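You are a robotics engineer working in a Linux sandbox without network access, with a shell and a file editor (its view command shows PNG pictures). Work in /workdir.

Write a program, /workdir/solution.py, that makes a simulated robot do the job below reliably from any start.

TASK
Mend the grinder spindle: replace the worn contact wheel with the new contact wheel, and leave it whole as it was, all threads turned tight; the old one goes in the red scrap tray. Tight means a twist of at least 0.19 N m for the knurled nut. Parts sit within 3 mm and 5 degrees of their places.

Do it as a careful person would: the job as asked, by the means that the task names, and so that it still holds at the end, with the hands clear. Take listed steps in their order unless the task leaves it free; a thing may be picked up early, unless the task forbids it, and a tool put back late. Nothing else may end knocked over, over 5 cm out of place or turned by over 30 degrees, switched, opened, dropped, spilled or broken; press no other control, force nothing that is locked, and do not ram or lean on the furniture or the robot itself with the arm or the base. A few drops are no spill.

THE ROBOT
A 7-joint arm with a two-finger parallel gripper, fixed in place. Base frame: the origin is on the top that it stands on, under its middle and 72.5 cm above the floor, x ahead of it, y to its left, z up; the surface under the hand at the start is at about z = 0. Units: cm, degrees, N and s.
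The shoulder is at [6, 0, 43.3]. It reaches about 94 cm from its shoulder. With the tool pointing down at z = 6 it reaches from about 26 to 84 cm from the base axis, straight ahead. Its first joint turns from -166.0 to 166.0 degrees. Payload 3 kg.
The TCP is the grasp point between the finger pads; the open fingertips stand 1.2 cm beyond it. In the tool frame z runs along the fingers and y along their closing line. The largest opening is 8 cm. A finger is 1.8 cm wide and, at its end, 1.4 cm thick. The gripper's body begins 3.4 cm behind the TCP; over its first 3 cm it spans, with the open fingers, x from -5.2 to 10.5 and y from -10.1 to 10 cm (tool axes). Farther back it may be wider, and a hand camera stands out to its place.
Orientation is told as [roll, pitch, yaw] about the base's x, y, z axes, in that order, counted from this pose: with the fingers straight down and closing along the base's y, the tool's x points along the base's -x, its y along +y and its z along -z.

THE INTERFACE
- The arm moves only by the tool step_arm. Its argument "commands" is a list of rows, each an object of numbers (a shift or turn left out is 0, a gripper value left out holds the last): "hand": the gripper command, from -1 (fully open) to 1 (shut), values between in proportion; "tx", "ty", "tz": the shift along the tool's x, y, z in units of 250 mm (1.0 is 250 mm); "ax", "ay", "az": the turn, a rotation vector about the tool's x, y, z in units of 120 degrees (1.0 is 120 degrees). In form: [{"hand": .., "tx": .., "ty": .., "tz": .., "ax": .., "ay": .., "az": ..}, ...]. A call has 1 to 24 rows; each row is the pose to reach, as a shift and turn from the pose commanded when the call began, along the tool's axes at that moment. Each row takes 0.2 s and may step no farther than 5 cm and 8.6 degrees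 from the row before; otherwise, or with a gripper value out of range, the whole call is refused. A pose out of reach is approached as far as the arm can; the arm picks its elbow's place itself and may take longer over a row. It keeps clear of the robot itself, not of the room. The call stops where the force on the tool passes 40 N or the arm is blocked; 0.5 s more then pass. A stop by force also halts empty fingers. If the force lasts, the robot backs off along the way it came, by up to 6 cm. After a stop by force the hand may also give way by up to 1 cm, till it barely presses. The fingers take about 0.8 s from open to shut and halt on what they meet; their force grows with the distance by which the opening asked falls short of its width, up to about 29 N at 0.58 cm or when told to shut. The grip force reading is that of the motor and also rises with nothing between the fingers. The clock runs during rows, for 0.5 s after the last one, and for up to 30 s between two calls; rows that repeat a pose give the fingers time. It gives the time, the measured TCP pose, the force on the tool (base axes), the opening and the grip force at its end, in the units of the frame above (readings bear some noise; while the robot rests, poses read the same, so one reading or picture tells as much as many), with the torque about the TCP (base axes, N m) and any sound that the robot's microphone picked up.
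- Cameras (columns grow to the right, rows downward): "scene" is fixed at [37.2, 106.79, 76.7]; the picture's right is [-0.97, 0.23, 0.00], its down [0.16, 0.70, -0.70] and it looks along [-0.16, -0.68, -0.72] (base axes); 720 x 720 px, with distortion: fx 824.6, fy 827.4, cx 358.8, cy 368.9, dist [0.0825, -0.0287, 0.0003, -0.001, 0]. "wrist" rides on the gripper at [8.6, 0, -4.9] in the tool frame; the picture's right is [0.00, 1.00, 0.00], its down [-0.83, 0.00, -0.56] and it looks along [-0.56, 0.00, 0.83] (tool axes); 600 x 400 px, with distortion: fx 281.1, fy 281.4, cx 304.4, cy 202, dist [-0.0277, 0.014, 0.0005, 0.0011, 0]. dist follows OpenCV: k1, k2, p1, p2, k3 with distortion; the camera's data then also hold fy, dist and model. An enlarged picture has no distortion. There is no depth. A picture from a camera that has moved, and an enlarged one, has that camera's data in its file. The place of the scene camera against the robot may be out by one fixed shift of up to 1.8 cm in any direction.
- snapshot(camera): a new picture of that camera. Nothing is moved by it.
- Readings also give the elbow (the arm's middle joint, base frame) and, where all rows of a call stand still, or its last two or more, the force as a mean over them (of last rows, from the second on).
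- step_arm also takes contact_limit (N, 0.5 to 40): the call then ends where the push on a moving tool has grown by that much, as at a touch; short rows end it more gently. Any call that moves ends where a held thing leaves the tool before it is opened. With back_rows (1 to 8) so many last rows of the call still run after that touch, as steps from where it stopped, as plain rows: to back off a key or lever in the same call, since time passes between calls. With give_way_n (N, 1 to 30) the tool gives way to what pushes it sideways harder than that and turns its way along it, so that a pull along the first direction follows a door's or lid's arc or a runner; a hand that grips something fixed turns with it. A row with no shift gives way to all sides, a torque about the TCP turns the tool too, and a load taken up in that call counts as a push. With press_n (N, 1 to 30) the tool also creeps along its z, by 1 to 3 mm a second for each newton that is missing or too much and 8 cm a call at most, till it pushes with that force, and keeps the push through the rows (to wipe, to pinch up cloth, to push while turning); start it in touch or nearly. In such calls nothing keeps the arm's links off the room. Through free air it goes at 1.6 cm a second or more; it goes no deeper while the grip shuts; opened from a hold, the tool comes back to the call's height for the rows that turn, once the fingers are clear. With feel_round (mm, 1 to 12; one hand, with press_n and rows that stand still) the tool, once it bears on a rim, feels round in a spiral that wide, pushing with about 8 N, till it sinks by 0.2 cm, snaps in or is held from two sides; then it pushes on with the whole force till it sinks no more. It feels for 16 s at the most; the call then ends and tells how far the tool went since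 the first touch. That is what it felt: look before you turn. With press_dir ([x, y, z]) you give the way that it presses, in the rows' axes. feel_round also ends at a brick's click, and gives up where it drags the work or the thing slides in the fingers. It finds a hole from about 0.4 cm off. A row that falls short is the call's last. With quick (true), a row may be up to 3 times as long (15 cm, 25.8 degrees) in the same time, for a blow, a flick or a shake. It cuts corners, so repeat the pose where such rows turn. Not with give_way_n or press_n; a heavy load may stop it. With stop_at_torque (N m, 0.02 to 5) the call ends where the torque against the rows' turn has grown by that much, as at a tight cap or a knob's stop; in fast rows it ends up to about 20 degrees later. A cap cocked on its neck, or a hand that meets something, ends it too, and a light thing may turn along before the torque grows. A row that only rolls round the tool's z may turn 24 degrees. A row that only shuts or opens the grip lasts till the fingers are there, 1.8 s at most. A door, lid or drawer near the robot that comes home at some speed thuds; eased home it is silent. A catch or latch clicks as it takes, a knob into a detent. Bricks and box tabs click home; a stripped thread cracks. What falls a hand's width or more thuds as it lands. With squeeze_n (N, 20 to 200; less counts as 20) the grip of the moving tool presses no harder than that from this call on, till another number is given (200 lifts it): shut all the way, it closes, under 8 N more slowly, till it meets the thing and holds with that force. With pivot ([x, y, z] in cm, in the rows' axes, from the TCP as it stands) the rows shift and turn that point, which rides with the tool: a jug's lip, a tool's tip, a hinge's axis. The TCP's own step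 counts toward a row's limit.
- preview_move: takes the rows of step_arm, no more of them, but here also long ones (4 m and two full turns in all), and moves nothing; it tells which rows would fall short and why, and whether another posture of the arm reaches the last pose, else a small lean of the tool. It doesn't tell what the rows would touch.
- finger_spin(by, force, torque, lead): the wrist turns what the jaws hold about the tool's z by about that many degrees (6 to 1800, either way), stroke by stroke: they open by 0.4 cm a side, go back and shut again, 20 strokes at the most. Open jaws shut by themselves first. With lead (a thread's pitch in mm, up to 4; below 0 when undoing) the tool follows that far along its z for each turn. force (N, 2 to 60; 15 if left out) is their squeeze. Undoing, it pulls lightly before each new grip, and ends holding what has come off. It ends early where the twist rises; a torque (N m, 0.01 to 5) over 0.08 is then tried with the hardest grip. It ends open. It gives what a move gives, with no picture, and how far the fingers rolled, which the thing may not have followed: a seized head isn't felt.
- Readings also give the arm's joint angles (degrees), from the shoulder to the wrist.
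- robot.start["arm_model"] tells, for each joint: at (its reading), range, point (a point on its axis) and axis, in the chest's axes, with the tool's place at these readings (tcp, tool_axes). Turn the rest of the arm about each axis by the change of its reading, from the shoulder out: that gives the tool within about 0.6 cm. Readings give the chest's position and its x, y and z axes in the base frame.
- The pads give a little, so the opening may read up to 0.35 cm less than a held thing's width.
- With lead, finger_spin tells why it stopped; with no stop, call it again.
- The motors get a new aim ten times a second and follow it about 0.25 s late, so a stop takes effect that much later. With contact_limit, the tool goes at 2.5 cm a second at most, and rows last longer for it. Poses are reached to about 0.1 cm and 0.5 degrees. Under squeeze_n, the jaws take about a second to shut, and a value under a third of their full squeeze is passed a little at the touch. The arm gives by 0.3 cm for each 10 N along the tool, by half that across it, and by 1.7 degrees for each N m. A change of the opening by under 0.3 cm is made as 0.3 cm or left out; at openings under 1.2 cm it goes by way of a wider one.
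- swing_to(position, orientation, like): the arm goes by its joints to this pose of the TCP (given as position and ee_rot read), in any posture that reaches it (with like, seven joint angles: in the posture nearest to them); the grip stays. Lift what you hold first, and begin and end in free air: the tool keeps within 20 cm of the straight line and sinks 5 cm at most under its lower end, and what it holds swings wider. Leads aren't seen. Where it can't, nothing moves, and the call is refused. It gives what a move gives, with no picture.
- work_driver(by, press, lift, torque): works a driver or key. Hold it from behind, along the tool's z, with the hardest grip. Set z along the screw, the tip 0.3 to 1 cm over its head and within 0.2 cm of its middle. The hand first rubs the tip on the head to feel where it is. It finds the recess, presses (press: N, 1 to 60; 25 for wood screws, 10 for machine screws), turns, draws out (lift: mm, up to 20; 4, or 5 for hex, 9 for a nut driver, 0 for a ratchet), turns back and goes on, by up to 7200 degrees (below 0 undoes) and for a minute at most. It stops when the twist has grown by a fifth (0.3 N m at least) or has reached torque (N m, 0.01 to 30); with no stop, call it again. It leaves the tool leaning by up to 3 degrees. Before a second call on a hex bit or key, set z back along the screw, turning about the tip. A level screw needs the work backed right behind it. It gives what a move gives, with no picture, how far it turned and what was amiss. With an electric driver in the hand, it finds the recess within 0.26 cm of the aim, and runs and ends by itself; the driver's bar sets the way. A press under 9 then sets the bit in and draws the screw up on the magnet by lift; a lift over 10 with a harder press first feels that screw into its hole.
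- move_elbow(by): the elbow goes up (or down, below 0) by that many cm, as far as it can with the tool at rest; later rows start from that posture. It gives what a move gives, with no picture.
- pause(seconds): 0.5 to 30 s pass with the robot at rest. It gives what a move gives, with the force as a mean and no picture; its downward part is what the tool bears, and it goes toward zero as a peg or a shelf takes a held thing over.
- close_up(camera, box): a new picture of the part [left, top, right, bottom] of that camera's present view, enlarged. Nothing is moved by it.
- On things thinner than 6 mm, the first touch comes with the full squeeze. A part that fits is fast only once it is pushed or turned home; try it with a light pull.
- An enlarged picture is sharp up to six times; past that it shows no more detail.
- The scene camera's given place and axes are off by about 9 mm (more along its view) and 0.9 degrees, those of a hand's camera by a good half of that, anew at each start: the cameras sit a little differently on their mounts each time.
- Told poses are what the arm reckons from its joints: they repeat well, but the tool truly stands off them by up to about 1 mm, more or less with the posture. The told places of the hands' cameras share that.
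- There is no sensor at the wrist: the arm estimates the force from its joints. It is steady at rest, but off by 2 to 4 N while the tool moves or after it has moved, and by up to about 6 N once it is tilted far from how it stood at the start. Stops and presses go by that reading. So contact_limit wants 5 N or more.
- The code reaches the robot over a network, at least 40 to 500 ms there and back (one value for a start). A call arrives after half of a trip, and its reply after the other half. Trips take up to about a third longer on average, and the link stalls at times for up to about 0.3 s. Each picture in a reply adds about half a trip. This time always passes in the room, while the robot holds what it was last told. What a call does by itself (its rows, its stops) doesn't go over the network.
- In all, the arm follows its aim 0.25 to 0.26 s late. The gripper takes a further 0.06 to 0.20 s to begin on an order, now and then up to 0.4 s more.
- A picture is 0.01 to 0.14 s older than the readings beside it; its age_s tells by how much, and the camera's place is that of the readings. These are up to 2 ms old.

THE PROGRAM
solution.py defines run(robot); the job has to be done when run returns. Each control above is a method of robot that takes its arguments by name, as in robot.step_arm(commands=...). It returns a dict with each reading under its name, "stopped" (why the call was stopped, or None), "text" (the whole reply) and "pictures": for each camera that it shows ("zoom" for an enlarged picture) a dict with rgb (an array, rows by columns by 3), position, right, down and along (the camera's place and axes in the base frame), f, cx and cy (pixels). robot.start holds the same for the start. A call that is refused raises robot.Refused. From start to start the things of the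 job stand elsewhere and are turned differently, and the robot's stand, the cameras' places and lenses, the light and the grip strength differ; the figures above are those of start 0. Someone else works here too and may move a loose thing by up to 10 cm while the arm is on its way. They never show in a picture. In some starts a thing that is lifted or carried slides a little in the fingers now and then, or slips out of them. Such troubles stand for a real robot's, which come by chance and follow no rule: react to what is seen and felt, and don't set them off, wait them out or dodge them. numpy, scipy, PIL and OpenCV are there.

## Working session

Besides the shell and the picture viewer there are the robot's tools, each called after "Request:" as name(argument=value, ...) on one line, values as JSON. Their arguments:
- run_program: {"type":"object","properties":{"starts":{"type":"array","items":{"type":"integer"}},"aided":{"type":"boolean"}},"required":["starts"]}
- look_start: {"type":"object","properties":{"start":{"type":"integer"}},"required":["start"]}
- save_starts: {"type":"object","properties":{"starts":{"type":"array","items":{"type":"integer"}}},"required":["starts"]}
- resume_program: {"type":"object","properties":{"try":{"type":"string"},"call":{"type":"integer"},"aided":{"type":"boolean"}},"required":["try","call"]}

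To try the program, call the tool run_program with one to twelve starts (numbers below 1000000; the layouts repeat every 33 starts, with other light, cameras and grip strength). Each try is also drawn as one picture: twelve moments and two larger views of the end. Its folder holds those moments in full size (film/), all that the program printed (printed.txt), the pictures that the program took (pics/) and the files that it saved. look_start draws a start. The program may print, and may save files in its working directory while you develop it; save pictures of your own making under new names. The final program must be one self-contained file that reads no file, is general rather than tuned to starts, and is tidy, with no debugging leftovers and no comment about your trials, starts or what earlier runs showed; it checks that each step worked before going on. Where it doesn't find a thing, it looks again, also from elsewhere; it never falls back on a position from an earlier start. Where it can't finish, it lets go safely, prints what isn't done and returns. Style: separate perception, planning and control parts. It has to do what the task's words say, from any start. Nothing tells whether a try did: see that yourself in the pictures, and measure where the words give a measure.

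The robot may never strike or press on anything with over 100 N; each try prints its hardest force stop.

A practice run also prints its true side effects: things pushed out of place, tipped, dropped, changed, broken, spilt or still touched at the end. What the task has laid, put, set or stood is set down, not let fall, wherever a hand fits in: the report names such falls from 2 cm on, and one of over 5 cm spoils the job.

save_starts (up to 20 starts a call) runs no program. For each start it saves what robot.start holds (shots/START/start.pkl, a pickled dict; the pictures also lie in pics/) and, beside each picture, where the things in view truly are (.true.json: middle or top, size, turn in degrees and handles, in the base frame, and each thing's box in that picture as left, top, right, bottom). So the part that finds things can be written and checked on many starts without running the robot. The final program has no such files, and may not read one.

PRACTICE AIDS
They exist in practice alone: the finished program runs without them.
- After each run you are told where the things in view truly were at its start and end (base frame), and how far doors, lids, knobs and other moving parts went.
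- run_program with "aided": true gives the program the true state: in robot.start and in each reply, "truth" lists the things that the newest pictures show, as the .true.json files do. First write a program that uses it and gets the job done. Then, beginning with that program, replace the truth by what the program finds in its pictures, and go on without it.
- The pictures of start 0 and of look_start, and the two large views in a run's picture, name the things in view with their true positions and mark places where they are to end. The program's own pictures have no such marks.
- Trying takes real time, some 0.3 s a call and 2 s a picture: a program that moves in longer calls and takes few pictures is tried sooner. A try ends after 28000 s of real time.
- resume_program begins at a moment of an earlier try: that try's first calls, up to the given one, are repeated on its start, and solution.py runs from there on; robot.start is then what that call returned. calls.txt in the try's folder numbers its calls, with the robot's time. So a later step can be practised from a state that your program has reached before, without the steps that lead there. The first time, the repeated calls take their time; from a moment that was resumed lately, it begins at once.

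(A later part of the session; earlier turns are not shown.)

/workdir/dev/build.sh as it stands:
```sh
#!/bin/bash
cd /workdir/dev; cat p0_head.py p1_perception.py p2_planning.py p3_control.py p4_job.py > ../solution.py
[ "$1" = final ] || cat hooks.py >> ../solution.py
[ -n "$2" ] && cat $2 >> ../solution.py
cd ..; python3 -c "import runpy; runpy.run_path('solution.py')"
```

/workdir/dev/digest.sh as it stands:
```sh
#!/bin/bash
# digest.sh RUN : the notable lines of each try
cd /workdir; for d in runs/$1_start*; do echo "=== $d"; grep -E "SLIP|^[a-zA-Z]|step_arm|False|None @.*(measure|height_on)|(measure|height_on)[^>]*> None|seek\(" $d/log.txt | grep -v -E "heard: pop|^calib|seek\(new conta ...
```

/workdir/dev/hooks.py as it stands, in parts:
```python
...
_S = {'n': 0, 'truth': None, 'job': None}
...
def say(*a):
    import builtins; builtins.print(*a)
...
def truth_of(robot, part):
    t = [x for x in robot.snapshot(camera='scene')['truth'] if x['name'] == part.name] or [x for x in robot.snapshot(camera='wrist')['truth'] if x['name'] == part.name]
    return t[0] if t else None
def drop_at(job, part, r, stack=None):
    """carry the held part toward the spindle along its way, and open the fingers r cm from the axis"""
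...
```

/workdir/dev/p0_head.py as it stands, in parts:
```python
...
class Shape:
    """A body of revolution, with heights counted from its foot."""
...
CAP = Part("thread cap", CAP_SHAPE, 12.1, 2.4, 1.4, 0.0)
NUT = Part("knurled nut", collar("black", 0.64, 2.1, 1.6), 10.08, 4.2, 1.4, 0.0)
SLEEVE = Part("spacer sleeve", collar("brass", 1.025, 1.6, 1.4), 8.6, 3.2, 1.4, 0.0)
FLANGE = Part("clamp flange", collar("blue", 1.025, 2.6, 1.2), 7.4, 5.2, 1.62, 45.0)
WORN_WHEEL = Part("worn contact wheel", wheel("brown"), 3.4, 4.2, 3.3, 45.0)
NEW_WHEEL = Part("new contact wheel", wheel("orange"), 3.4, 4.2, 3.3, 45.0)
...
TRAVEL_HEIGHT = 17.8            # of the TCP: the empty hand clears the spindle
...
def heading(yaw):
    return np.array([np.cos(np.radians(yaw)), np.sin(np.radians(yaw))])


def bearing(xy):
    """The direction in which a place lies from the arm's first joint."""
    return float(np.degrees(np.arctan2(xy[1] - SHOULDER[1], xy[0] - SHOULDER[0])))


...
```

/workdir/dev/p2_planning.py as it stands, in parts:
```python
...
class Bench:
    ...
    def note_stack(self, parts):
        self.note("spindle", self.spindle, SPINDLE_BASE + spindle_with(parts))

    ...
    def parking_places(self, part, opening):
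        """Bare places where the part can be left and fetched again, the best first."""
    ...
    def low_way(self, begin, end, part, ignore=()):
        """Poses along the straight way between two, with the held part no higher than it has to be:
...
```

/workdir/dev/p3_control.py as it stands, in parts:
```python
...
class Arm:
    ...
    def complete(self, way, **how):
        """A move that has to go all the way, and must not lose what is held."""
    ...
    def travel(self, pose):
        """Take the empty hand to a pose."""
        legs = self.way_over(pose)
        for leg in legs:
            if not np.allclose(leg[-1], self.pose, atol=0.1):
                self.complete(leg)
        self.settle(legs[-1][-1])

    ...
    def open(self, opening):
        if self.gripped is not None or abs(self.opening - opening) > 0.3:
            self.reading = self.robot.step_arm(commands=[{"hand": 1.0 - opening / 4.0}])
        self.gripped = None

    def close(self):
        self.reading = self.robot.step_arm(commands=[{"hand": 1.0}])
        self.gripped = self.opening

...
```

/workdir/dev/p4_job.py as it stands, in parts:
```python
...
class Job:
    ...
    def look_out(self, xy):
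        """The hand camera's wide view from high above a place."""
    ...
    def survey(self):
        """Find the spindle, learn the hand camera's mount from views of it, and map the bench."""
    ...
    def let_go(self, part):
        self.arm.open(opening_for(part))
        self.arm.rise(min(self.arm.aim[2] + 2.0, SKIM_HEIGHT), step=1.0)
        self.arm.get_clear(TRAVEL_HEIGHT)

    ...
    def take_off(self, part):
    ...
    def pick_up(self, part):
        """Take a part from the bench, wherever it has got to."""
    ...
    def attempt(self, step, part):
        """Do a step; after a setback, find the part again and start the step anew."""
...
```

Request:
run_program(starts=[15,23,24,25,26,28,29,30,31,3,0,1], aided=true)

```text
start 15: the program ran to its end; ended at 804 s after 308 calls; force stops 0; side effects: none; picture: runs/035_start15/film.png
truly, at the start (base frame, cm): new contact wheel middle [33.9, 1.3, 2.0], turned -131.0 degrees; clamp flange middle [41.6, 22.1, 8.0], turned -135.0 degrees; spacer sleeve middle [41.6, 22.1, 9.3], turned -135.0 degrees; knurled nut middle [41.6, 22.1, 10.9], turned -135.0 degrees; thread cap middle [41.6, 22.1, 13.1], turned -135.0 degrees; worn contact wheel middle [41.6, 22.1, 5.4], turned -135.0 degrees; red scrap tray top [64.9, 41.2, 0.4], turned -135.0 degrees; leaflet middle [71.1, 1.2, 13.3], turned -140.0 degrees
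truly, at the end (base frame, cm): new contact wheel middle [41.5, 22.1, 5.4], turned -132.0 degrees; clamp flange middle [41.5, 22.1, 8.0], turned -134.0 degrees; spacer sleeve middle [41.5, 22.1, 9.3], turned -134.0 degrees; knurled nut middle [41.6, 22.1, 10.9], turned 126.0 degrees; thread cap middle [41.6, 22.1, 13.1], turned -134.0 degrees; worn contact wheel middle [65.1, 41.1, 2.4], turned -12.0 degrees; red scrap tray top [64.9, 41.2, 0.4], turned -135.0 degrees; red scrap tray middle [64.9, 41.2, 1.5], turned -135.0 degrees; leaflet middle [71.1, 1.2, 13.3], turned -140.0 degrees

start 23: the program ran to its end; ended at 886 s after 322 calls; force stops 0; side effects: none; picture: runs/035_start23/film.png
truly, at the start (base frame, cm): new contact wheel middle [34.4, -3.9, 2.0], turned 141.0 degrees; clamp flange middle [39.7, -23.9, 8.0], turned 135.0 degrees; spacer sleeve middle [39.7, -23.9, 9.3], turned 135.0 degrees; knurled nut middle [39.7, -23.9, 10.9], turned 135.0 degrees; thread cap middle [39.7, -23.9, 13.1], turned 135.0 degrees; worn contact wheel middle [39.7, -23.9, 5.4], turned 135.0 degrees; red scrap tray top [58.8, -47.2, 0.4], turned 135.0 degrees
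truly, at the end (base frame, cm): new contact wheel middle [39.7, -23.9, 5.4], turned 113.0 degrees; clamp flange middle [39.7, -23.9, 8.0], turned 135.0 degrees; spacer sleeve middle [39.7, -23.9, 9.3], turned 163.0 degrees; knurled nut middle [39.7, -23.9, 10.9], turned 129.0 degrees; thread cap middle [39.7, -23.9, 13.1], turned 135.0 degrees; worn contact wheel middle [58.8, -47.4, 2.4], turned -112.0 degrees; red scrap tray top [58.8, -47.2, 0.4], turned 135.0 degrees; leaflet middle [23.4, -51.4, 13.3], turned 146.0 degrees; red scrap tray middle [58.8, -47.2, 1.5], turned 135.0 degrees

start 24: the program ran to its end; ended at 834 s after 314 calls; force stops 0; side effects: none; picture: runs/035_start24/film.png
truly, at the start (base frame, cm): new contact wheel middle [6.0, 33.9, 2.0], turned -129.0 degrees; clamp flange middle [20.4, 43.3, 8.0], turned -135.0 degrees; spacer sleeve middle [20.4, 43.3, 9.3], turned -135.0 degrees; knurled nut middle [20.4, 43.3, 10.9], turned -135.0 degrees; thread cap middle [20.4, 43.3, 13.1], turned -135.0 degrees; worn contact wheel middle [20.4, 43.3, 5.4], turned -135.0 degrees; red scrap tray top [43.7, 62.4, 0.4], turned -135.0 degrees; leaflet middle [42.8, 25.6, 13.3], turned -133.0 degrees; red scrap tray middle [43.7, 62.4, 1.5], turned -135.0 degrees
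truly, at the end (base frame, cm): new contact wheel middle [20.4, 43.3, 5.4], turned -148.0 degrees; clamp flange middle [20.3, 43.3, 8.0], turned -125.0 degrees; spacer sleeve middle [20.4, 43.3, 9.3], turned -134.0 degrees; knurled nut middle [20.4, 43.3, 10.9], turned -155.0 degrees; thread cap middle [20.4, 43.3, 13.1], turned -135.0 degrees; worn contact wheel middle [43.7, 62.1, 2.4], turned -28.0 degrees; red scrap tray top [43.7, 62.4, 0.4], turned -135.0 degrees; leaflet middle [42.8, 25.6, 13.3], turned -133.0 degrees; red scrap tray middle [43.7, 62.4, 1.5], turned -135.0 degrees

start 25: the program ran to its end; ended at 749 s after 290 calls; force stops 0; side effects: none; picture: runs/035_start25/film.png
truly, at the start (base frame, cm): new contact wheel middle [27.1, 10.1, 2.0], turned -167.0 degrees; clamp flange middle [34.5, 29.1, 8.0], turned -135.0 degrees; spacer sleeve middle [34.5, 29.1, 9.3], turned -135.0 degrees; knurled nut middle [34.5, 29.1, 10.9], turned -135.0 degrees; thread cap middle [34.5, 29.1, 13.1], turned -135.0 degrees; worn contact wheel middle [34.5, 29.1, 5.4], turned -135.0 degrees; red scrap tray top [57.8, 48.2, 0.4], turned -135.0 degrees
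truly, at the end (base frame, cm): new contact wheel middle [34.5, 29.1, 5.4], turned 143.0 degrees; clamp flange middle [34.5, 29.1, 8.0], turned -134.0 degrees; spacer sleeve middle [34.5, 29.1, 9.3], turned -136.0 degrees; knurled nut middle [34.5, 29.1, 10.9], turned 30.0 degrees; thread cap middle [34.5, 29.1, 13.1], turned -135.0 degrees; worn contact wheel middle [57.8, 48.1, 2.4], turned -18.0 degrees; red scrap tray top [57.8, 48.2, 0.4], turned -135.0 degrees; leaflet middle [57.0, 10.5, 13.3], turned -137.0 degrees; red scrap tray middle [57.8, 48.2, 1.5], turned -135.0 degrees

start 26: the program ran to its end; ended at 821 s after 329 calls; force stops 0; side effects: none; picture: runs/035_start26/film.png
truly, at the start (base frame, cm): new contact wheel middle [28.9, 4.1, 2.0], turned -113.0 degrees; clamp flange middle [41.6, 22.1, 8.0], turned -135.0 degrees; spacer sleeve middle [41.6, 22.1, 9.3], turned -135.0 degrees; knurled nut middle [41.6, 22.1, 10.9], turned -135.0 degrees; thread cap middle [41.6, 22.1, 13.1], turned -135.0 degrees; worn contact wheel middle [41.6, 22.1, 5.4], turned -135.0 degrees; red scrap tray top [64.9, 41.2, 0.4], turned -135.0 degrees; leaflet middle [68.7, 5.5, 13.3], turned -132.0 degrees
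truly, at the end (base frame, cm): new contact wheel middle [41.6, 22.1, 5.4], turned -101.0 degrees; clamp flange middle [41.5, 22.0, 8.0], turned -125.0 degrees; spacer sleeve middle [41.6, 22.1, 9.3], turned -134.0 degrees; knurled nut middle [41.6, 22.1, 10.9], turned -124.0 degrees; thread cap middle [41.6, 22.1, 13.1], turned -137.0 degrees; worn contact wheel middle [64.9, 40.9, 2.4], turned -12.0 degrees; red scrap tray top [64.9, 41.2, 0.4], turned -135.0 degrees; leaflet middle [68.7, 5.5, 13.3], turned -132.0 degrees; red scrap tray middle [64.9, 41.2, 1.5], turned -135.0 degrees

start 28: the program ran to its end; ended at 885 s after 327 calls; force stops 0; side effects: none; picture: runs/035_start28/film.png
truly, at the start (base frame, cm): new contact wheel middle [18.6, -20.8, 2.0], turned 121.0 degrees; clamp flange middle [36.2, -27.4, 8.0], turned 135.0 degrees; spacer sleeve middle [36.2, -27.4, 9.3], turned 135.0 degrees; knurled nut middle [36.2, -27.4, 10.9], turned 135.0 degrees; thread cap middle [36.2, -27.4, 13.1], turned 135.0 degrees; worn contact wheel middle [36.2, -27.4, 5.4], turned 135.0 degrees; red scrap tray top [55.3, -50.8, 0.4], turned 135.0 degrees; leaflet middle [22.0, -59.2, 13.3], turned 145.0 degrees
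truly, at the end (base frame, cm): new contact wheel middle [36.2, -27.4, 5.4], turned 141.0 degrees; clamp flange middle [36.2, -27.4, 8.0], turned 134.0 degrees; spacer sleeve middle [36.2, -27.5, 9.3], turned 135.0 degrees; knurled nut middle [36.2, -27.4, 10.9], turned 122.0 degrees; thread cap middle [36.2, -27.4, 13.1], turned 135.0 degrees; worn contact wheel middle [55.2, -50.7, 2.4], turned -108.0 degrees; red scrap tray top [55.3, -50.8, 0.4], turned 135.0 degrees; leaflet middle [22.0, -59.2, 13.3], turned 145.0 degrees; red scrap tray middle [55.3, -50.8, 1.5], turned 135.0 degrees

start 29: the program ran to its end; ended at 841 s after 320 calls; force stops 0; side effects: none; picture: runs/035_start29/film.png
truly, at the start (base frame, cm): new contact wheel middle [32.8, 1.2, 2.0], turned 153.0 degrees; clamp flange middle [39.7, -16.8, 8.0], turned 135.0 degrees; spacer sleeve middle [39.7, -16.8, 9.3], turned 135.0 degrees; knurled nut middle [39.7, -16.8, 10.9], turned 135.0 degrees; thread cap middle [39.7, -16.8, 13.1], turned 135.0 degrees; worn contact wheel middle [39.7, -16.8, 5.4], turned 135.0 degrees; red scrap tray top [58.8, -40.2, 0.4], turned 135.0 degrees; leaflet middle [18.3, -43.0, 13.3], turned 125.0 degrees; red scrap tray middle [58.8, -40.2, 1.5], turned 135.0 degrees
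truly, at the end (base frame, cm): new contact wheel middle [39.7, -16.8, 5.4], turned 124.0 degrees; clamp flange middle [39.7, -16.9, 8.0], turned 30.0 degrees; spacer sleeve middle [39.8, -16.8, 9.3], turned 136.0 degrees; knurled nut middle [39.7, -16.8, 10.9], turned 138.0 degrees; thread cap middle [39.7, -16.8, 13.1], turned 136.0 degrees; worn contact wheel middle [58.7, -40.3, 2.4], turned -125.0 degrees; red scrap tray top [58.8, -40.2, 0.4], turned 135.0 degrees; leaflet middle [18.3, -43.0, 13.3], turned 125.0 degrees; red scrap tray middle [58.8, -40.2, 1.5], turned 135.0 degrees

start 30: the program ran to its end; ended at 814 s after 301 calls; force stops 0; side effects: none; picture: runs/035_start30/film.png
truly, at the start (base frame, cm): new contact wheel middle [26.2, 12.7, 2.0], turned 146.0 degrees; clamp flange middle [45.0, 16.2, 8.0], turned 180.0 degrees; spacer sleeve middle [45.0, 16.2, 9.3], turned 180.0 degrees; knurled nut middle [45.0, 16.2, 10.9], turned 180.0 degrees; thread cap middle [45.0, 16.2, 13.1], turned 180.0 degrees; worn contact wheel middle [45.0, 16.2, 5.4], turned 180.0 degrees; red scrap tray top [75.0, 13.2, 0.4], turned 180.0 degrees; leaflet middle [59.4, -15.8, 13.3], turned 166.0 degrees; red scrap tray middle [75.0, 13.2, 1.5], turned 180.0 degrees
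truly, at the end (base frame, cm): new contact wheel middle [45.0, 16.2, 5.4], turned 127.0 degrees; clamp flange middle [45.0, 16.2, 8.0], turned -179.0 degrees; spacer sleeve middle [45.0, 16.2, 9.3], turned -179.0 degrees; knurled nut middle [45.0, 16.2, 10.9], turned 7.0 degrees; thread cap middle [45.0, 16.2, 13.1], turned 179.0 degrees; worn contact wheel middle [75.1, 13.0, 2.4], turned -72.0 degrees; red scrap tray top [75.0, 13.2, 0.4], turned 180.0 degrees; leaflet middle [59.4, -15.8, 13.3], turned 166.0 degrees; red scrap tray middle [75.0, 13.2, 1.5], turned 180.0 degrees

start 31: the program ran to its end; ended at 830 s after 325 calls; force stops 1, the hardest at 40 N; side effects: none; picture: runs/035_start31/film.png
truly, at the start (base frame, cm): new contact wheel middle [24.8, 9.6, 2.0], turned -149.0 degrees; clamp flange middle [41.6, 22.1, 8.0], turned -135.0 degrees; spacer sleeve middle [41.6, 22.1, 9.3], turned -135.0 degrees; knurled nut middle [41.6, 22.1, 10.9], turned -135.0 degrees; thread cap middle [41.6, 22.1, 13.1], turned -135.0 degrees; worn contact wheel middle [41.6, 22.1, 5.4], turned -135.0 degrees; red scrap tray top [64.9, 41.2, 0.4], turned -135.0 degrees
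truly, at the end (base frame, cm): new contact wheel middle [41.5, 22.1, 5.4], turned -175.0 degrees; clamp flange middle [41.5, 22.1, 8.0], turned -134.0 degrees; spacer sleeve middle [41.6, 22.1, 9.3], turned -134.0 degrees; knurled nut middle [41.6, 22.1, 10.9], turned -134.0 degrees; thread cap middle [41.6, 22.1, 13.1], turned -144.0 degrees; worn contact wheel middle [65.0, 41.1, 2.4], turned -12.0 degrees; red scrap tray top [64.9, 41.2, 0.4], turned -135.0 degrees; leaflet middle [56.6, 1.4, 13.3], turned -140.0 degrees; red scrap tray middle [64.9, 41.2, 1.5], turned -135.0 degrees

start 3: the program ran to its end; ended at 777 s after 318 calls; force stops 0; side effects: none; picture: runs/035_start3/film.png
truly, at the start (base frame, cm): new contact wheel middle [22.4, 11.5, 2.0], turned -115.0 degrees; clamp flange middle [34.5, 29.1, 8.0], turned -135.0 degrees; spacer sleeve middle [34.5, 29.1, 9.3], turned -135.0 degrees; knurled nut middle [34.5, 29.1, 10.9], turned -135.0 degrees; thread cap middle [34.5, 29.1, 13.1], turned -135.0 degrees; worn contact wheel middle [34.5, 29.1, 5.4], turned -135.0 degrees; red scrap tray top [57.8, 48.2, 0.4], turned -135.0 degrees; leaflet middle [49.0, 5.5, 13.3], turned -142.0 degrees
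truly, at the end (base frame, cm): new contact wheel middle [34.5, 29.2, 5.4], turned -121.0 degrees; clamp flange middle [34.5, 29.2, 8.0], turned -135.0 degrees; spacer sleeve middle [34.5, 29.1, 9.3], turned -135.0 degrees; knurled nut middle [34.5, 29.1, 10.9], turned 30.0 degrees; thread cap middle [34.5, 29.1, 13.1], turned -136.0 degrees; worn contact wheel middle [58.0, 48.1, 2.4], turned -18.0 degrees; red scrap tray top [57.8, 48.2, 0.4], turned -135.0 degrees; leaflet middle [49.0, 5.5, 13.3], turned -142.0 degrees; red scrap tray middle [57.8, 48.2, 1.5], turned -135.0 degrees

start 0: the program ran to its end; ended at 645 s after 311 calls; force stops 0; side effects: none; picture: runs/035_start0/film.png
truly, at the start (base frame, cm): new contact wheel middle [2.1, 33.2, 2.0], turned -125.0 degrees; clamp flange middle [20.3, 43.3, 8.0], turned -135.0 degrees; spacer sleeve middle [20.3, 43.3, 9.3], turned -135.0 degrees; knurled nut middle [20.3, 43.3, 10.9], turned -135.0 degrees; thread cap middle [20.3, 43.3, 13.1], turned -135.0 degrees; worn contact wheel middle [20.3, 43.3, 5.4], turned -135.0 degrees; red scrap tray top [43.7, 62.4, 0.4], turned -135.0 degrees; leaflet middle [41.7, 29.8, 13.3], turned -138.0 degrees
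truly, at the end (base frame, cm): new contact wheel middle [20.4, 43.2, 5.4], turned -150.0 degrees; clamp flange middle [20.3, 43.3, 8.0], turned -147.0 degrees; spacer sleeve middle [20.3, 43.3, 9.3], turned -124.0 degrees; knurled nut middle [18.0, 53.8, 0.8], turned 52.0 degrees; thread cap middle [10.3, 55.4, 1.0], turned -121.0 degrees; worn contact wheel middle [43.5, 62.3, 2.4], turned -28.0 degrees; red scrap tray top [43.7, 62.4, 0.4], turned -135.0 degrees; leaflet middle [41.7, 29.8, 13.3], turned -138.0 degrees; red scrap tray middle [43.7, 62.4, 1.5], turned -135.0 degrees

start 1: the program ran to its end; ended at 810 s after 334 calls; force stops 0; side effects: none; picture: runs/035_start1/film.png
truly, at the start (base frame, cm): new contact wheel middle [3.4, 36.9, 2.0], turned -129.0 degrees; clamp flange middle [20.4, 43.3, 8.0], turned -135.0 degrees; spacer sleeve middle [20.4, 43.3, 9.3], turned -135.0 degrees; knurled nut middle [20.4, 43.3, 10.9], turned -135.0 degrees; thread cap middle [20.4, 43.3, 13.1], turned -135.0 degrees; worn contact wheel middle [20.4, 43.3, 5.4], turned -135.0 degrees; red scrap tray top [43.7, 62.4, 0.4], turned -135.0 degrees; leaflet middle [35.2, 19.9, 13.3], turned -126.0 degrees
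truly, at the end (base frame, cm): new contact wheel middle [20.4, 43.2, 5.4], turned -152.0 degrees; clamp flange middle [20.4, 43.2, 8.0], turned -120.0 degrees; spacer sleeve middle [20.4, 43.3, 9.3], turned -134.0 degrees; knurled nut middle [20.4, 43.3, 10.9], turned 44.0 degrees; thread cap middle [20.4, 43.3, 13.1], turned -135.0 degrees; worn contact wheel middle [43.6, 62.1, 2.4], turned -28.0 degrees; red scrap tray top [43.7, 62.4, 0.4], turned -135.0 degrees; leaflet middle [35.2, 19.9, 13.3], turned -126.0 degrees; red scrap tray middle [43.7, 62.4, 1.5], turned -135.0 degrees
```

```bash
cd /workdir; dev/digest.sh 035 200 14 | grep -v "heard: snap\|it sank"; tail -25 runs/035_start0/log.txt | cut -c1-200; grep "SLIP" runs/*/log.txt | cut -c1-120
```

```text
=== runs/035_start0
   [SLIP 388.9 [20.33, 43.35, 15.86] r=0.0 ]
worn contact wheel: it slipped out of the fingers
   [SLIP 557.5 [2.22, 49.22, 4.11] r=19.0 ]
spacer sleeve: it slipped out of the fingers
 567.0 seek(spacer sleeve) -> [ 2.18 49.11] @[ 2.26 49.23 33.94] w5.45 q1.00 v37 TRUE [2.2, 49.1] z0.0 tilt 0
   [SLIP 626.9 [18.31, 52.51, 7.06] r=9.4 ]
knurled nut: it slipped out of the fingers
 636.2 seek(knurled nut) -> [18.05 53.78] @[18.35 52.47 33.98] w6.4 q0.96 v42 TRUE [18.0, 53.8] z0.0 tilt 0
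knurled nut: the hand finds no room for it
 637.7 seek(knurled nut) -> [18.06 53.76] @[18.34 52.47 33.98] w6.4 q0.96 v43 TRUE [18.0, 53.8] z0.0 tilt 0
knurled nut: the hand finds no room for it
 639.2 seek(knurled nut) -> [18.05 53.76] @[18.34 52.47 33.98] w6.4 q0.96 v44 TRUE [18.0, 53.8] z0.0 tilt 0
knurled nut: the hand finds no room for it
 640.8 seek(knurled nut) -> [18.05 53.72] @[18.34 52.47 33.98] w6.4 q0.96 v45 TRUE [18.0, 53.8] z0.0 tilt 0
=== runs/035_start1
   [SLIP 458.9 [14.33, 51.78, 7.16] r=10.4 ]
clamp flange: it slipped out of the fingers
 468.4 seek(clamp flange) -> [14.6  51.55] @[14.35 51.8  33.98] w7.42 q0.99 v31 TRUE [14.5, 51.6] z0.0 tilt 0
 544.9 measure(knurled nut,[16.32 61.34]) -> None @[16.25 61.33  6.52] w8.01 q1.00 v38 TRUE [13.6, 67.3] z0.0 tilt 0
 544.9 seek(knurled nut,(.)) -> [13.53 67.59] @[16.25 61.33  6.52] w8.01 q1.00 v39 TRUE [13.6, 67.3] z0.0 tilt 0
=== runs/035_start15
=== runs/035_start23
   [SLIP 616.4 [49.94, -8.03, 4.03] r=18.9 ]
knurled nut: it slipped out of the fingers
 626.7 seek(knurled nut) -> [49.85 -8.13] @[49.91 -8.03 33.97] w6.39 q0.97 v37 TRUE [49.8, -8.0] z0.0 tilt 0
=== runs/035_start24
=== runs/035_start25
=== runs/035_start26
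 779.0 measure(thread cap,[41.68 38.22]) -> None @[41.71 38.29  5.68] w7.98 q0.96 v39 TRUE [37.4, 44.9] z0.0 tilt 0
 779.0 seek(thread cap,(.)) -> [37.31 44.77] @[41.71 38.29  5.68] w7.98 q0.96 v40 TRUE [37.4, 44.9] z0.0 tilt 0
=== runs/035_start28
new contact wheel: the arm did not get there (stopped in row 7: the force on the tool changed by as much as was asked; the commanded pose now lies on the row's line, as far along as the tool got)
 449.0 seek(new contact wheel) -> [ 14.35 -17.28] @[ 25.66 -32.61  33.91] w6.37 q0.94 v28 TRUE [14.4, -17.4] z0.0 tilt 0
=== runs/035_start29
 517.8 measure(clamp flange,[63.82 -8.72]) -> None @[63.85 -8.75  7.22] w7.98 q0.93 v30 TRUE [64.5, -17.0] z0.0 tilt 0
 523.9 seek(clamp flange,(.)) -> [ 64.43 -16.96] @[61.45 -8.28 34.02] w7.98 q0.93 v32 TRUE [64.5, -17.0] z0.0 tilt 0
=== runs/035_start3
=== runs/035_start30
=== runs/035_start31
   [step_arm 594.0 [41.6, 22.06, 12.54] F[0.4, 0.7, -2.4] w4.06 roll None stopped in row 6: the force on the tool passed its limit at 40 N (the  ]
 590.9 held_pose(spacer sleeve) -> ([-0.04  0.02 -1.37],-0.07) @[20.3  43.34 15.31] w3.06 q0.96 v39 TRUE [20.3, 43.3] z13.9 tilt 0
   [touch [20.35, 43.35, 10.03] F[-0.7, 0.0, -0.6] ]
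 598.8 put_on(spacer sleeve) -> None @[20.35 43.35 10.03] w3.06 q0.96 v39
 607.6 height_on_spindle(spacer sleeve,8.60) -> 8.65 @[20.4  43.39 17.87] w5.36 q1.00 v40 TRUE [20.3, 43.3] z8.6 tilt 0
--- install_nut at call 282
 614.0 measure(knurled nut,[16.33 61.34]) -> [16.34 61.33] @[16.35 61.36  6.52] w7.96 q0.96 v41 TRUE [16.4, 61.3] z0.0 tilt 0
   [SLIP 626.9 [18.31, 52.51, 7.06] r=9.4 ]
 626.9 put_on(knurled nut) !! it slipped out of the fingers
knurled nut: it slipped out of the fingers
 636.2 seek(knurled nut) -> [18.05 53.78] @[18.35 52.47 33.98] w6.4 q0.96 v42 TRUE [18.0, 53.8] z0.0 tilt 0
 636.2 recover(knurled nut) -> None @[18.35 52.47 33.98] w6.4 q0.96 v42
knurled nut: the hand finds no room for it
 637.7 seek(knurled nut) -> [18.06 53.76] @[18.34 52.47 33.98] w6.4 q0.96 v43 TRUE [18.0, 53.8] z0.0 tilt 0
 637.7 recover(knurled nut) -> None @[18.34 52.47 33.98] w6.4 q0.96 v43
knurled nut: the hand finds no room for it
 639.2 seek(knurled nut) -> [18.05 53.76] @[18.34 52.47 33.98] w6.4 q0.96 v44 TRUE [18.0, 53.8] z0.0 tilt 0
 639.2 recover(knurled nut) -> None @[18.34 52.47 33.98] w6.4 q0.96 v44
knurled nut: the hand finds no room for it
 640.8 seek(knurled nut) -> [18.05 53.72] @[18.34 52.47 33.98] w6.4 q0.96 v45 TRUE [18.0, 53.8] z0.0 tilt 0
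 640.8 recover(knurled nut) -> None @[18.34 52.47 33.98] w6.4 q0.96 v45
knurled nut: the hand finds no room for it
 642.3 seek(knurled nut) -> [18.05 53.76] @[18.34 52.47 33.97] w6.4 q0.96 v46 TRUE [18.0, 53.8] z0.0 tilt 0
 642.3 recover(knurled nut) -> None @[18.34 52.47 33.97] w6.4 q0.96 v46
knurled nut: the hand finds no room for it
Not finished: the knurled nut could not be handled.
runs/030_start21/log.txt:   [SLIP 517.4 [54.99, -10.84, 4.13] r=12.0 ]
runs/030_start8/log.txt:   [SLIP 42.9 [55.29, -3.24, 4.07] r=15.7 ]
runs/034_start11/log.txt:   [SLIP 593.6 [53.14, -6.53, 6.54] r=12.1 ]
runs/034_start14/log.txt:   [SLIP 266.5 [31.49, 37.91, 4.11] r=18.8 ]
runs/034_start14/log.txt:   [SLIP 395.8 [22.04, 13.28, 6.08] r=21.4 ]
runs/034_start14/log.txt:   [SLIP 496.9 [38.17, 42.56, 4.35] r=20.8 ]
runs/035_start0/log.txt:   [SLIP 388.9 [20.33, 43.35, 15.86] r=0.0 ]
runs/035_start0/log.txt:   [SLIP 557.5 [2.22, 49.22, 4.11] r=19.0 ]
runs/035_start0/log.txt:   [SLIP 626.9 [18.31, 52.51, 7.06] r=9.4 ]
runs/035_start1/log.txt:   [SLIP 458.9 [14.33, 51.78, 7.16] r=10.4 ]
runs/035_start23/log.txt:   [SLIP 616.4 [49.94, -8.03, 4.03] r=18.9 ]
```

```bash
cd /workdir; cat > dev/x_collect.py <<'E'
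def run(robot):
    job = Job(robot); arm = job.arm
    job.survey()
    rng = np.random.default_rng(int(abs(job.spindle[0] * 1000 + job.eyes.mount[0] * 1e6)))
    later = robot.start['contact_force'] is not None and int(open('/workdir/dev/phase').read())
    def drop(part, tag):
        r = rng.uniform(2.5, 9.0)
        away = job.bench.parking_places(part, 6)[0] if not later else None
        if later: drop_at(job, part, r)
        else:
            job.bench.note_stack(job.fitted)
            a = rng.uniform(0, 360); away = job.spindle + 16 * heading(a)
            way = job.bench.low_way(arm.pose, [*away, 0.0, arm.yaw, part.lean], part)
            k = np.abs(np.linalg.norm(way[:, :2] - job.spindle, axis=1) - r).argmin()
            arm.complete(way[:k + 1], step=1.2, turn=5.0)
            robot.step_arm(commands=[{'hand': 1.0 - (part.width + 0.45) / 4.0}] * 3); arm.gripped = 0.0
            arm.reading = robot.pause(seconds=2.0)
        lost = arm.position
        job.let_go(part); arm.open(8.0)
        first = _S['n'] + 1
        job.look_out(lost[:2])
        t = truth_of(robot, part)
        if t is None: say(tag, part.name, 'gone'); return
        c = np.array(t['centre'])
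        say(tag, part.name, f"r {r:.1f} -> r {np.linalg.norm(c[:2] - job.spindle):.1f} z {c[2]} tilt {t['tilt']}")
        if np.linalg.norm(c[:2] - job.spindle) > 14 or c[2] < 0: return
        guess = c[:2] + rng.uniform(-1, 1, 2)
        for turn in (0, 80, 160, -80):
            yaw = bearing(guess) + turn
            arm.travel([*guess - 2.0 * heading(yaw), TRAVEL_HEIGHT, yaw, 0.0])
            job.eyes.close([*guess, 0.0], Shape(((0, part.shape.radius + 1.0, 0, 8.0),)))
        _pk.dump(dict(part=part.name, truth=truth_of(robot, part) or t, views=list(range(first, _S['n'] + 1)), spindle=job.spindle, fitted=[p.name for p in job.fitted], lost=lost, guess=guess,
                      bare=job.bench.bare, low=job.bench.low, pale=job.bench.pale, things={n: v[0] for n, v in job.bench.things.items()}), open(f'drop_{tag}.st', 'wb'))
    if not later:
        for k, part in enumerate((CAP, NUT, SLEEVE, FLANGE)):
            job.take_off(part); drop(part, k)
    else:
        for part in (CAP, NUT, SLEEVE, FLANGE): job.attempt(job.remove, part)
        job.attempt(job.scrap, WORN_WHEEL); job.attempt(job.install, NEW_WHEEL)
        order = [FLANGE, SLEEVE, NUT, CAP]
        if rng.random() < 0.5: job.attempt(job.install, order.pop(0))
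        for k, part in enumerate(order):
            job.pick_up(part); drop(part, k)
E
echo 0 > dev/phase; dev/build.sh dev x_collect.py
```

```text
(no output)
```

Request:
run_program(starts=[2,5,9,12,16,19,25,30], aided=true)

```text
start 2: the program ran to its end; ended at 523 s after 168 calls; force stops 1, the hardest at 40 N; side effects: spindle spacer on the floor; picture: runs/036_start2/film.png
truly, at the start (base frame, cm): new contact wheel middle [31.1, -6.3, 2.0], turned 107.0 degrees; clamp flange middle [39.7, -23.9, 8.0], turned 135.0 degrees; spacer sleeve middle [39.7, -23.9, 9.3], turned 135.0 degrees; knurled nut middle [39.7, -23.9, 10.9], turned 135.0 degrees; thread cap middle [39.7, -23.9, 13.1], turned 135.0 degrees; worn contact wheel middle [39.7, -23.9, 5.4], turned 135.0 degrees; red scrap tray top [58.8, -47.2, 0.4], turned 135.0 degrees; leaflet middle [13.0, -41.4, 13.3], turned 122.0 degrees
truly, at the end (base frame, cm): new contact wheel middle [31.1, -6.3, 2.0], turned 107.0 degrees; clamp flange middle [49.5, -29.2, 0.6], turned -22.0 degrees; knurled nut middle [35.5, -25.9, 6.7], turned 145.0 degrees; thread cap middle [34.6, -30.3, 1.2], turned 135.0 degrees; worn contact wheel middle [39.8, -23.9, 5.4], turned 135.0 degrees; red scrap tray top [58.8, -47.2, 0.4], turned 135.0 degrees; red scrap tray middle [58.8, -47.2, 1.5], turned 135.0 degrees; leaflet middle [13.0, -41.4, 13.3], turned 122.0 degrees
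0 thread cap r 3.4 -> r 8.3 z 1.2 tilt 90
1 knurled nut r 4.6 -> r 4.7 z 6.7 tilt 0
2 spacer sleeve r 6.9 -> r 321.1 z -70.9 tilt 90
3 clamp flange r 7.5 -> r 11.2 z 0.6 tilt 180

start 5: the program crashed; ended at 374 s after 112 calls; force stops 0; side effects: none; picture: runs/036_start5/film.png
truly, at the start (base frame, cm): new contact wheel middle [29.0, 8.0, 2.0], turned 20.0 degrees; clamp flange middle [41.6, 22.1, 8.0], turned -135.0 degrees; spacer sleeve middle [41.6, 22.1, 9.3], turned -135.0 degrees; knurled nut middle [41.6, 22.1, 10.9], turned -135.0 degrees; thread cap middle [41.6, 22.1, 13.1], turned -135.0 degrees; worn contact wheel middle [41.6, 22.1, 5.4], turned -135.0 degrees; red scrap tray top [64.9, 41.2, 0.4], turned -135.0 degrees
truly, at the end (base frame, cm): clamp flange middle [41.6, 22.0, 8.0], turned -135.0 degrees; spacer sleeve middle [41.6, 22.0, 9.3], turned -135.0 degrees; knurled nut middle [37.5, 24.0, 7.8], turned 22.0 degrees; thread cap middle [43.5, 25.0, 5.2], turned 141.0 degrees; worn contact wheel middle [41.6, 22.1, 5.4], turned -135.0 degrees; red scrap tray top [64.9, 41.2, 0.4], turned -135.0 degrees; red scrap tray middle [64.9, 41.2, 1.5], turned -135.0 degrees; leaflet middle [77.3, 9.3, 13.3], turned -131.0 degrees
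0 thread cap r 3.9 -> r 3.6 z 5.2 tilt 90
1 knurled nut r 4.3 -> r 4.5 z 7.9 tilt 42
Traceback (most recent call last):
  File "solution.py", line 1348, in run
    job.take_off(part); drop(part, k)
    ~~~~~~~~~~~~^^^^^^
  File "solution.py", line 986, in take_off
    self.grasp(part, [*self.spindle, height if abs(height - part.seat) > 0.25 else part.seat])
    ~~~~~~~~~~^^^^^^^^^^^^^^^^^^^^^^^^^^^^^^^^^^^^^^^^^^^^^^^^^^^^^^^^^^^^^^^^^^^^^^^^^^^^^^^^
  File "solution.py", line 947, in grasp
    self.reach_for(part, foot)
    ~~~~~~~~~~~~~~^^^^^^^^^^^^
  File "solution.py", line 944, in reach_for
    arm.go([*foot[:2], foot[2] + part.grip], step=0.4, touch=8.0)
    ~~~~~~^^^^^^^^^^^^^^^^^^^^^^^^^^^^^^^^^^^^^^^^^^^^^^^^^^^^^^^
  File "solution.py", line 705, in go
    self.complete([*point, self.yaw, self.lean], **how)
    ~~~~~~~~~~~~~^^^^^^^^^^^^^^^^^^^^^^^^^^^^^^^^^^^^^^
  File "solution.py", line 702, in complete
    raise Setback(f"the arm did not get there ({self.reading['stopped'] or 'out of reach'})")
<run_path>.Setback: the arm did not get there (stopped in row 6: the force on the tool changed by as much as was asked; the commanded pose now lies on the row's line, as far along as the tool got)

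start 9: the program ran to its end; ended at 416 s after 154 calls; force stops 0; side effects: none; picture: runs/036_start9/film.png
truly, at the start (base frame, cm): new contact wheel middle [27.6, 7.6, 2.0], turned -158.0 degrees; clamp flange middle [45.0, 16.2, 8.0], turned 180.0 degrees; spacer sleeve middle [45.0, 16.2, 9.3], turned 180.0 degrees; knurled nut middle [45.0, 16.2, 10.9], turned 180.0 degrees; thread cap middle [45.0, 16.2, 13.1], turned 180.0 degrees; worn contact wheel middle [45.0, 16.2, 5.4], turned 180.0 degrees; red scrap tray top [75.0, 13.2, 0.4], turned 180.0 degrees
truly, at the end (base frame, cm): new contact wheel middle [27.6, 7.6, 2.0], turned -158.0 degrees; clamp flange middle [42.4, 20.2, 6.5], turned -180.0 degrees; spacer sleeve middle [47.5, 30.3, 0.7], turned 157.0 degrees; knurled nut middle [41.7, 24.0, 2.1], turned 24.0 degrees; thread cap middle [62.9, 16.1, 1.3], turned -9.0 degrees; worn contact wheel middle [45.0, 16.2, 5.4], turned 180.0 degrees; red scrap tray top [75.0, 13.2, 0.4], turned 180.0 degrees; leaflet middle [42.6, -16.4, 13.3], turned -171.0 degrees; red scrap tray middle [75.0, 13.2, 1.5], turned 180.0 degrees
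0 thread cap r 7.2 -> r 17.9 z 1.3 tilt 135
1 knurled nut r 7.9 -> r 8.5 z 2.1 tilt 90
2 spacer sleeve r 7.0 -> r 14.3 z 0.7 tilt 180
3 clamp flange r 4.2 -> r 4.8 z 6.5 tilt 0

start 12: the program ran to its end; ended at 417 s after 161 calls; force stops 0; side effects: none; picture: runs/036_start12/film.png
truly, at the start (base frame, cm): new contact wheel middle [25.5, 12.3, 2.0], turned -167.0 degrees; clamp flange middle [45.0, 11.2, 8.0], turned 180.0 degrees; spacer sleeve middle [45.0, 11.2, 9.3], turned 180.0 degrees; knurled nut middle [45.0, 11.2, 10.9], turned 180.0 degrees; thread cap middle [45.0, 11.2, 13.1], turned 180.0 degrees; worn contact wheel middle [45.0, 11.2, 5.4], turned 180.0 degrees; red scrap tray top [75.0, 8.2, 0.4], turned 180.0 degrees
truly, at the end (base frame, cm): new contact wheel middle [25.5, 12.3, 2.0], turned -167.0 degrees; clamp flange middle [41.2, 25.3, 0.6], turned -123.0 degrees; spacer sleeve middle [47.6, 14.4, 8.2], turned 178.0 degrees; knurled nut middle [48.3, 15.1, 6.7], turned -29.0 degrees; thread cap middle [51.4, 27.1, 1.2], turned 97.0 degrees; worn contact wheel middle [45.0, 11.2, 5.4], turned 180.0 degrees; red scrap tray top [75.0, 8.2, 0.4], turned 180.0 degrees; leaflet middle [61.4, -14.4, 13.3], turned 177.0 degrees
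0 thread cap r 3.5 -> r 17.1 z 1.2 tilt 90
1 knurled nut r 4.8 -> r 5.1 z 6.7 tilt 0
2 spacer sleeve r 2.8 -> r 3.9 z 8.7 tilt 25
3 clamp flange r 6.6 -> r 14.6 z 0.6 tilt 180

start 16: the program ran to its end; ended at 476 s after 181 calls; force stops 0; side effects: none; picture: runs/036_start16/film.png
truly, at the start (base frame, cm): new contact wheel middle [26.9, 7.7, 2.0], turned -112.0 degrees; clamp flange middle [34.5, 29.1, 8.0], turned -135.0 degrees; spacer sleeve middle [34.5, 29.1, 9.3], turned -135.0 degrees; knurled nut middle [34.5, 29.1, 10.9], turned -135.0 degrees; thread cap middle [34.5, 29.1, 13.1], turned -135.0 degrees; worn contact wheel middle [34.5, 29.1, 5.4], turned -135.0 degrees; red scrap tray top [57.8, 48.2, 0.4], turned -135.0 degrees; leaflet middle [64.9, 9.9, 13.3], turned -137.0 degrees
truly, at the end (base frame, cm): new contact wheel middle [26.9, 7.7, 2.0], turned -112.0 degrees; clamp flange middle [31.2, 34.1, 6.5], turned -135.0 degrees; spacer sleeve middle [29.5, 25.5, 6.6], turned -133.0 degrees; knurled nut middle [38.1, 25.6, 6.7], turned -180.0 degrees; thread cap middle [27.6, 34.5, 1.0], turned -135.0 degrees; worn contact wheel middle [34.5, 29.2, 5.4], turned -135.0 degrees; red scrap tray top [57.8, 48.2, 0.4], turned -135.0 degrees; red scrap tray middle [57.8, 48.2, 1.5], turned -135.0 degrees; leaflet middle [64.9, 9.9, 13.3], turned -137.0 degrees
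0 thread cap r 8.5 -> r 8.7 z 1.0 tilt 0
1 knurled nut r 5.4 -> r 5.2 z 6.7 tilt 0
2 spacer sleeve r 6.3 -> r 6.1 z 6.6 tilt 0
3 clamp flange r 5.9 -> r 5.9 z 6.5 tilt 0

start 19: the program ran to its end; ended at 420 s after 145 calls; force stops 0; side effects: none; picture: runs/036_start19/film.png
truly, at the start (base frame, cm): new contact wheel middle [24.7, -5.5, 2.0], turned 112.0 degrees; clamp flange middle [43.3, -13.3, 8.0], turned 135.0 degrees; spacer sleeve middle [43.3, -13.3, 9.3], turned 135.0 degrees; knurled nut middle [43.3, -13.3, 10.9], turned 135.0 degrees; thread cap middle [43.3, -13.3, 13.1], turned 135.0 degrees; worn contact wheel middle [43.3, -13.3, 5.4], turned 135.0 degrees; red scrap tray top [62.4, -36.6, 0.4], turned 135.0 degrees; leaflet middle [25.0, -37.9, 13.3], turned 141.0 degrees
truly, at the end (base frame, cm): new contact wheel middle [24.7, -5.5, 2.0], turned 112.0 degrees; clamp flange middle [46.8, -15.6, 7.3], turned 133.0 degrees; spacer sleeve middle [45.2, -0.4, 0.7], turned -152.0 degrees; knurled nut middle [36.0, -0.7, 0.8], turned -151.0 degrees; thread cap middle [47.7, -28.2, 1.0], turned 136.0 degrees; worn contact wheel middle [43.3, -13.3, 5.4], turned 134.0 degrees; red scrap tray top [62.4, -36.6, 0.4], turned 135.0 degrees; red scrap tray middle [62.4, -36.6, 1.5], turned 135.0 degrees; leaflet middle [25.0, -37.9, 13.3], turned 141.0 degrees
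0 thread cap r 6.5 -> r 15.5 z 1.0 tilt 0
1 knurled nut r 2.5 -> r 14.6 z 0.8 tilt 0
2 spacer sleeve r 6.9 -> r 13.1 z 0.7 tilt 180
3 clamp flange r 3.7 -> r 4.1 z 7.3 tilt 19

start 25: the program ran to its end; ended at 440 s after 179 calls; force stops 0; side effects: none; picture: runs/036_start25/film.png
truly, at the start (base frame, cm): new contact wheel middle [27.1, 10.1, 2.0], turned -167.0 degrees; clamp flange middle [34.5, 29.1, 8.0], turned -135.0 degrees; spacer sleeve middle [34.5, 29.1, 9.3], turned -135.0 degrees; knurled nut middle [34.5, 29.1, 10.9], turned -135.0 degrees; thread cap middle [34.5, 29.1, 13.1], turned -135.0 degrees; worn contact wheel middle [34.5, 29.1, 5.4], turned -135.0 degrees; red scrap tray top [57.8, 48.2, 0.4], turned -135.0 degrees
truly, at the end (base frame, cm): new contact wheel middle [27.1, 10.1, 2.0], turned -167.0 degrees; clamp flange middle [25.4, 22.2, 0.6], turned -120.0 degrees; spacer sleeve middle [30.7, 20.7, 1.6], turned 129.0 degrees; knurled nut middle [37.0, 20.5, 0.8], turned -179.0 degrees; thread cap middle [42.1, 26.7, 1.0], turned -100.0 degrees; worn contact wheel middle [34.5, 29.1, 5.4], turned -135.0 degrees; red scrap tray top [57.8, 48.2, 0.4], turned -135.0 degrees; leaflet middle [57.0, 10.5, 13.3], turned -137.0 degrees; red scrap tray middle [57.8, 48.2, 1.5], turned -135.0 degrees
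0 thread cap r 3.3 -> r 8.0 z 1.0 tilt 0
1 knurled nut r 8.9 -> r 9.0 z 0.8 tilt 0
2 spacer sleeve r 7.7 -> r 8.3 z 1.6 tilt 90
3 clamp flange r 3.3 -> r 11.4 z 0.6 tilt 180

start 30: the program ran to its end; ended at 505 s after 192 calls; force stops 0; side effects: none; picture: runs/036_start30/film.png
truly, at the start (base frame, cm): new contact wheel middle [26.2, 12.7, 2.0], turned 146.0 degrees; clamp flange middle [45.0, 16.2, 8.0], turned 180.0 degrees; spacer sleeve middle [45.0, 16.2, 9.3], turned 180.0 degrees; knurled nut middle [45.0, 16.2, 10.9], turned 180.0 degrees; thread cap middle [45.0, 16.2, 13.1], turned 180.0 degrees; worn contact wheel middle [45.0, 16.2, 5.4], turned 180.0 degrees; red scrap tray top [75.0, 13.2, 0.4], turned 180.0 degrees; leaflet middle [59.4, -15.8, 13.3], turned 166.0 degrees; red scrap tray middle [75.0, 13.2, 1.5], turned 180.0 degrees
truly, at the end (base frame, cm): new contact wheel middle [26.2, 12.7, 2.0], turned 146.0 degrees; clamp flange middle [40.5, 15.0, 6.5], turned 180.0 degrees; spacer sleeve middle [49.8, 18.6, 6.6], turned 53.0 degrees; knurled nut middle [34.3, 10.3, 0.8], turned -99.0 degrees; thread cap middle [44.2, 19.2, 5.2], turned -163.0 degrees; worn contact wheel middle [45.0, 16.2, 5.4], turned 180.0 degrees; red scrap tray top [75.0, 13.2, 0.4], turned 180.0 degrees; leaflet middle [59.4, -15.8, 13.3], turned 166.0 degrees; red scrap tray middle [75.0, 13.2, 1.5], turned 180.0 degrees
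0 thread cap r 4.1 -> r 3.1 z 5.2 tilt 90
1 knurled nut r 6.5 -> r 12.2 z 0.8 tilt 180
2 spacer sleeve r 2.9 -> r 5.3 z 6.6 tilt 180
3 clamp flange r 4.7 -> r 4.7 z 6.5 tilt 0
```

```bash
cd /workdir; echo 1 > dev/phase
```

```text
(no output)
```

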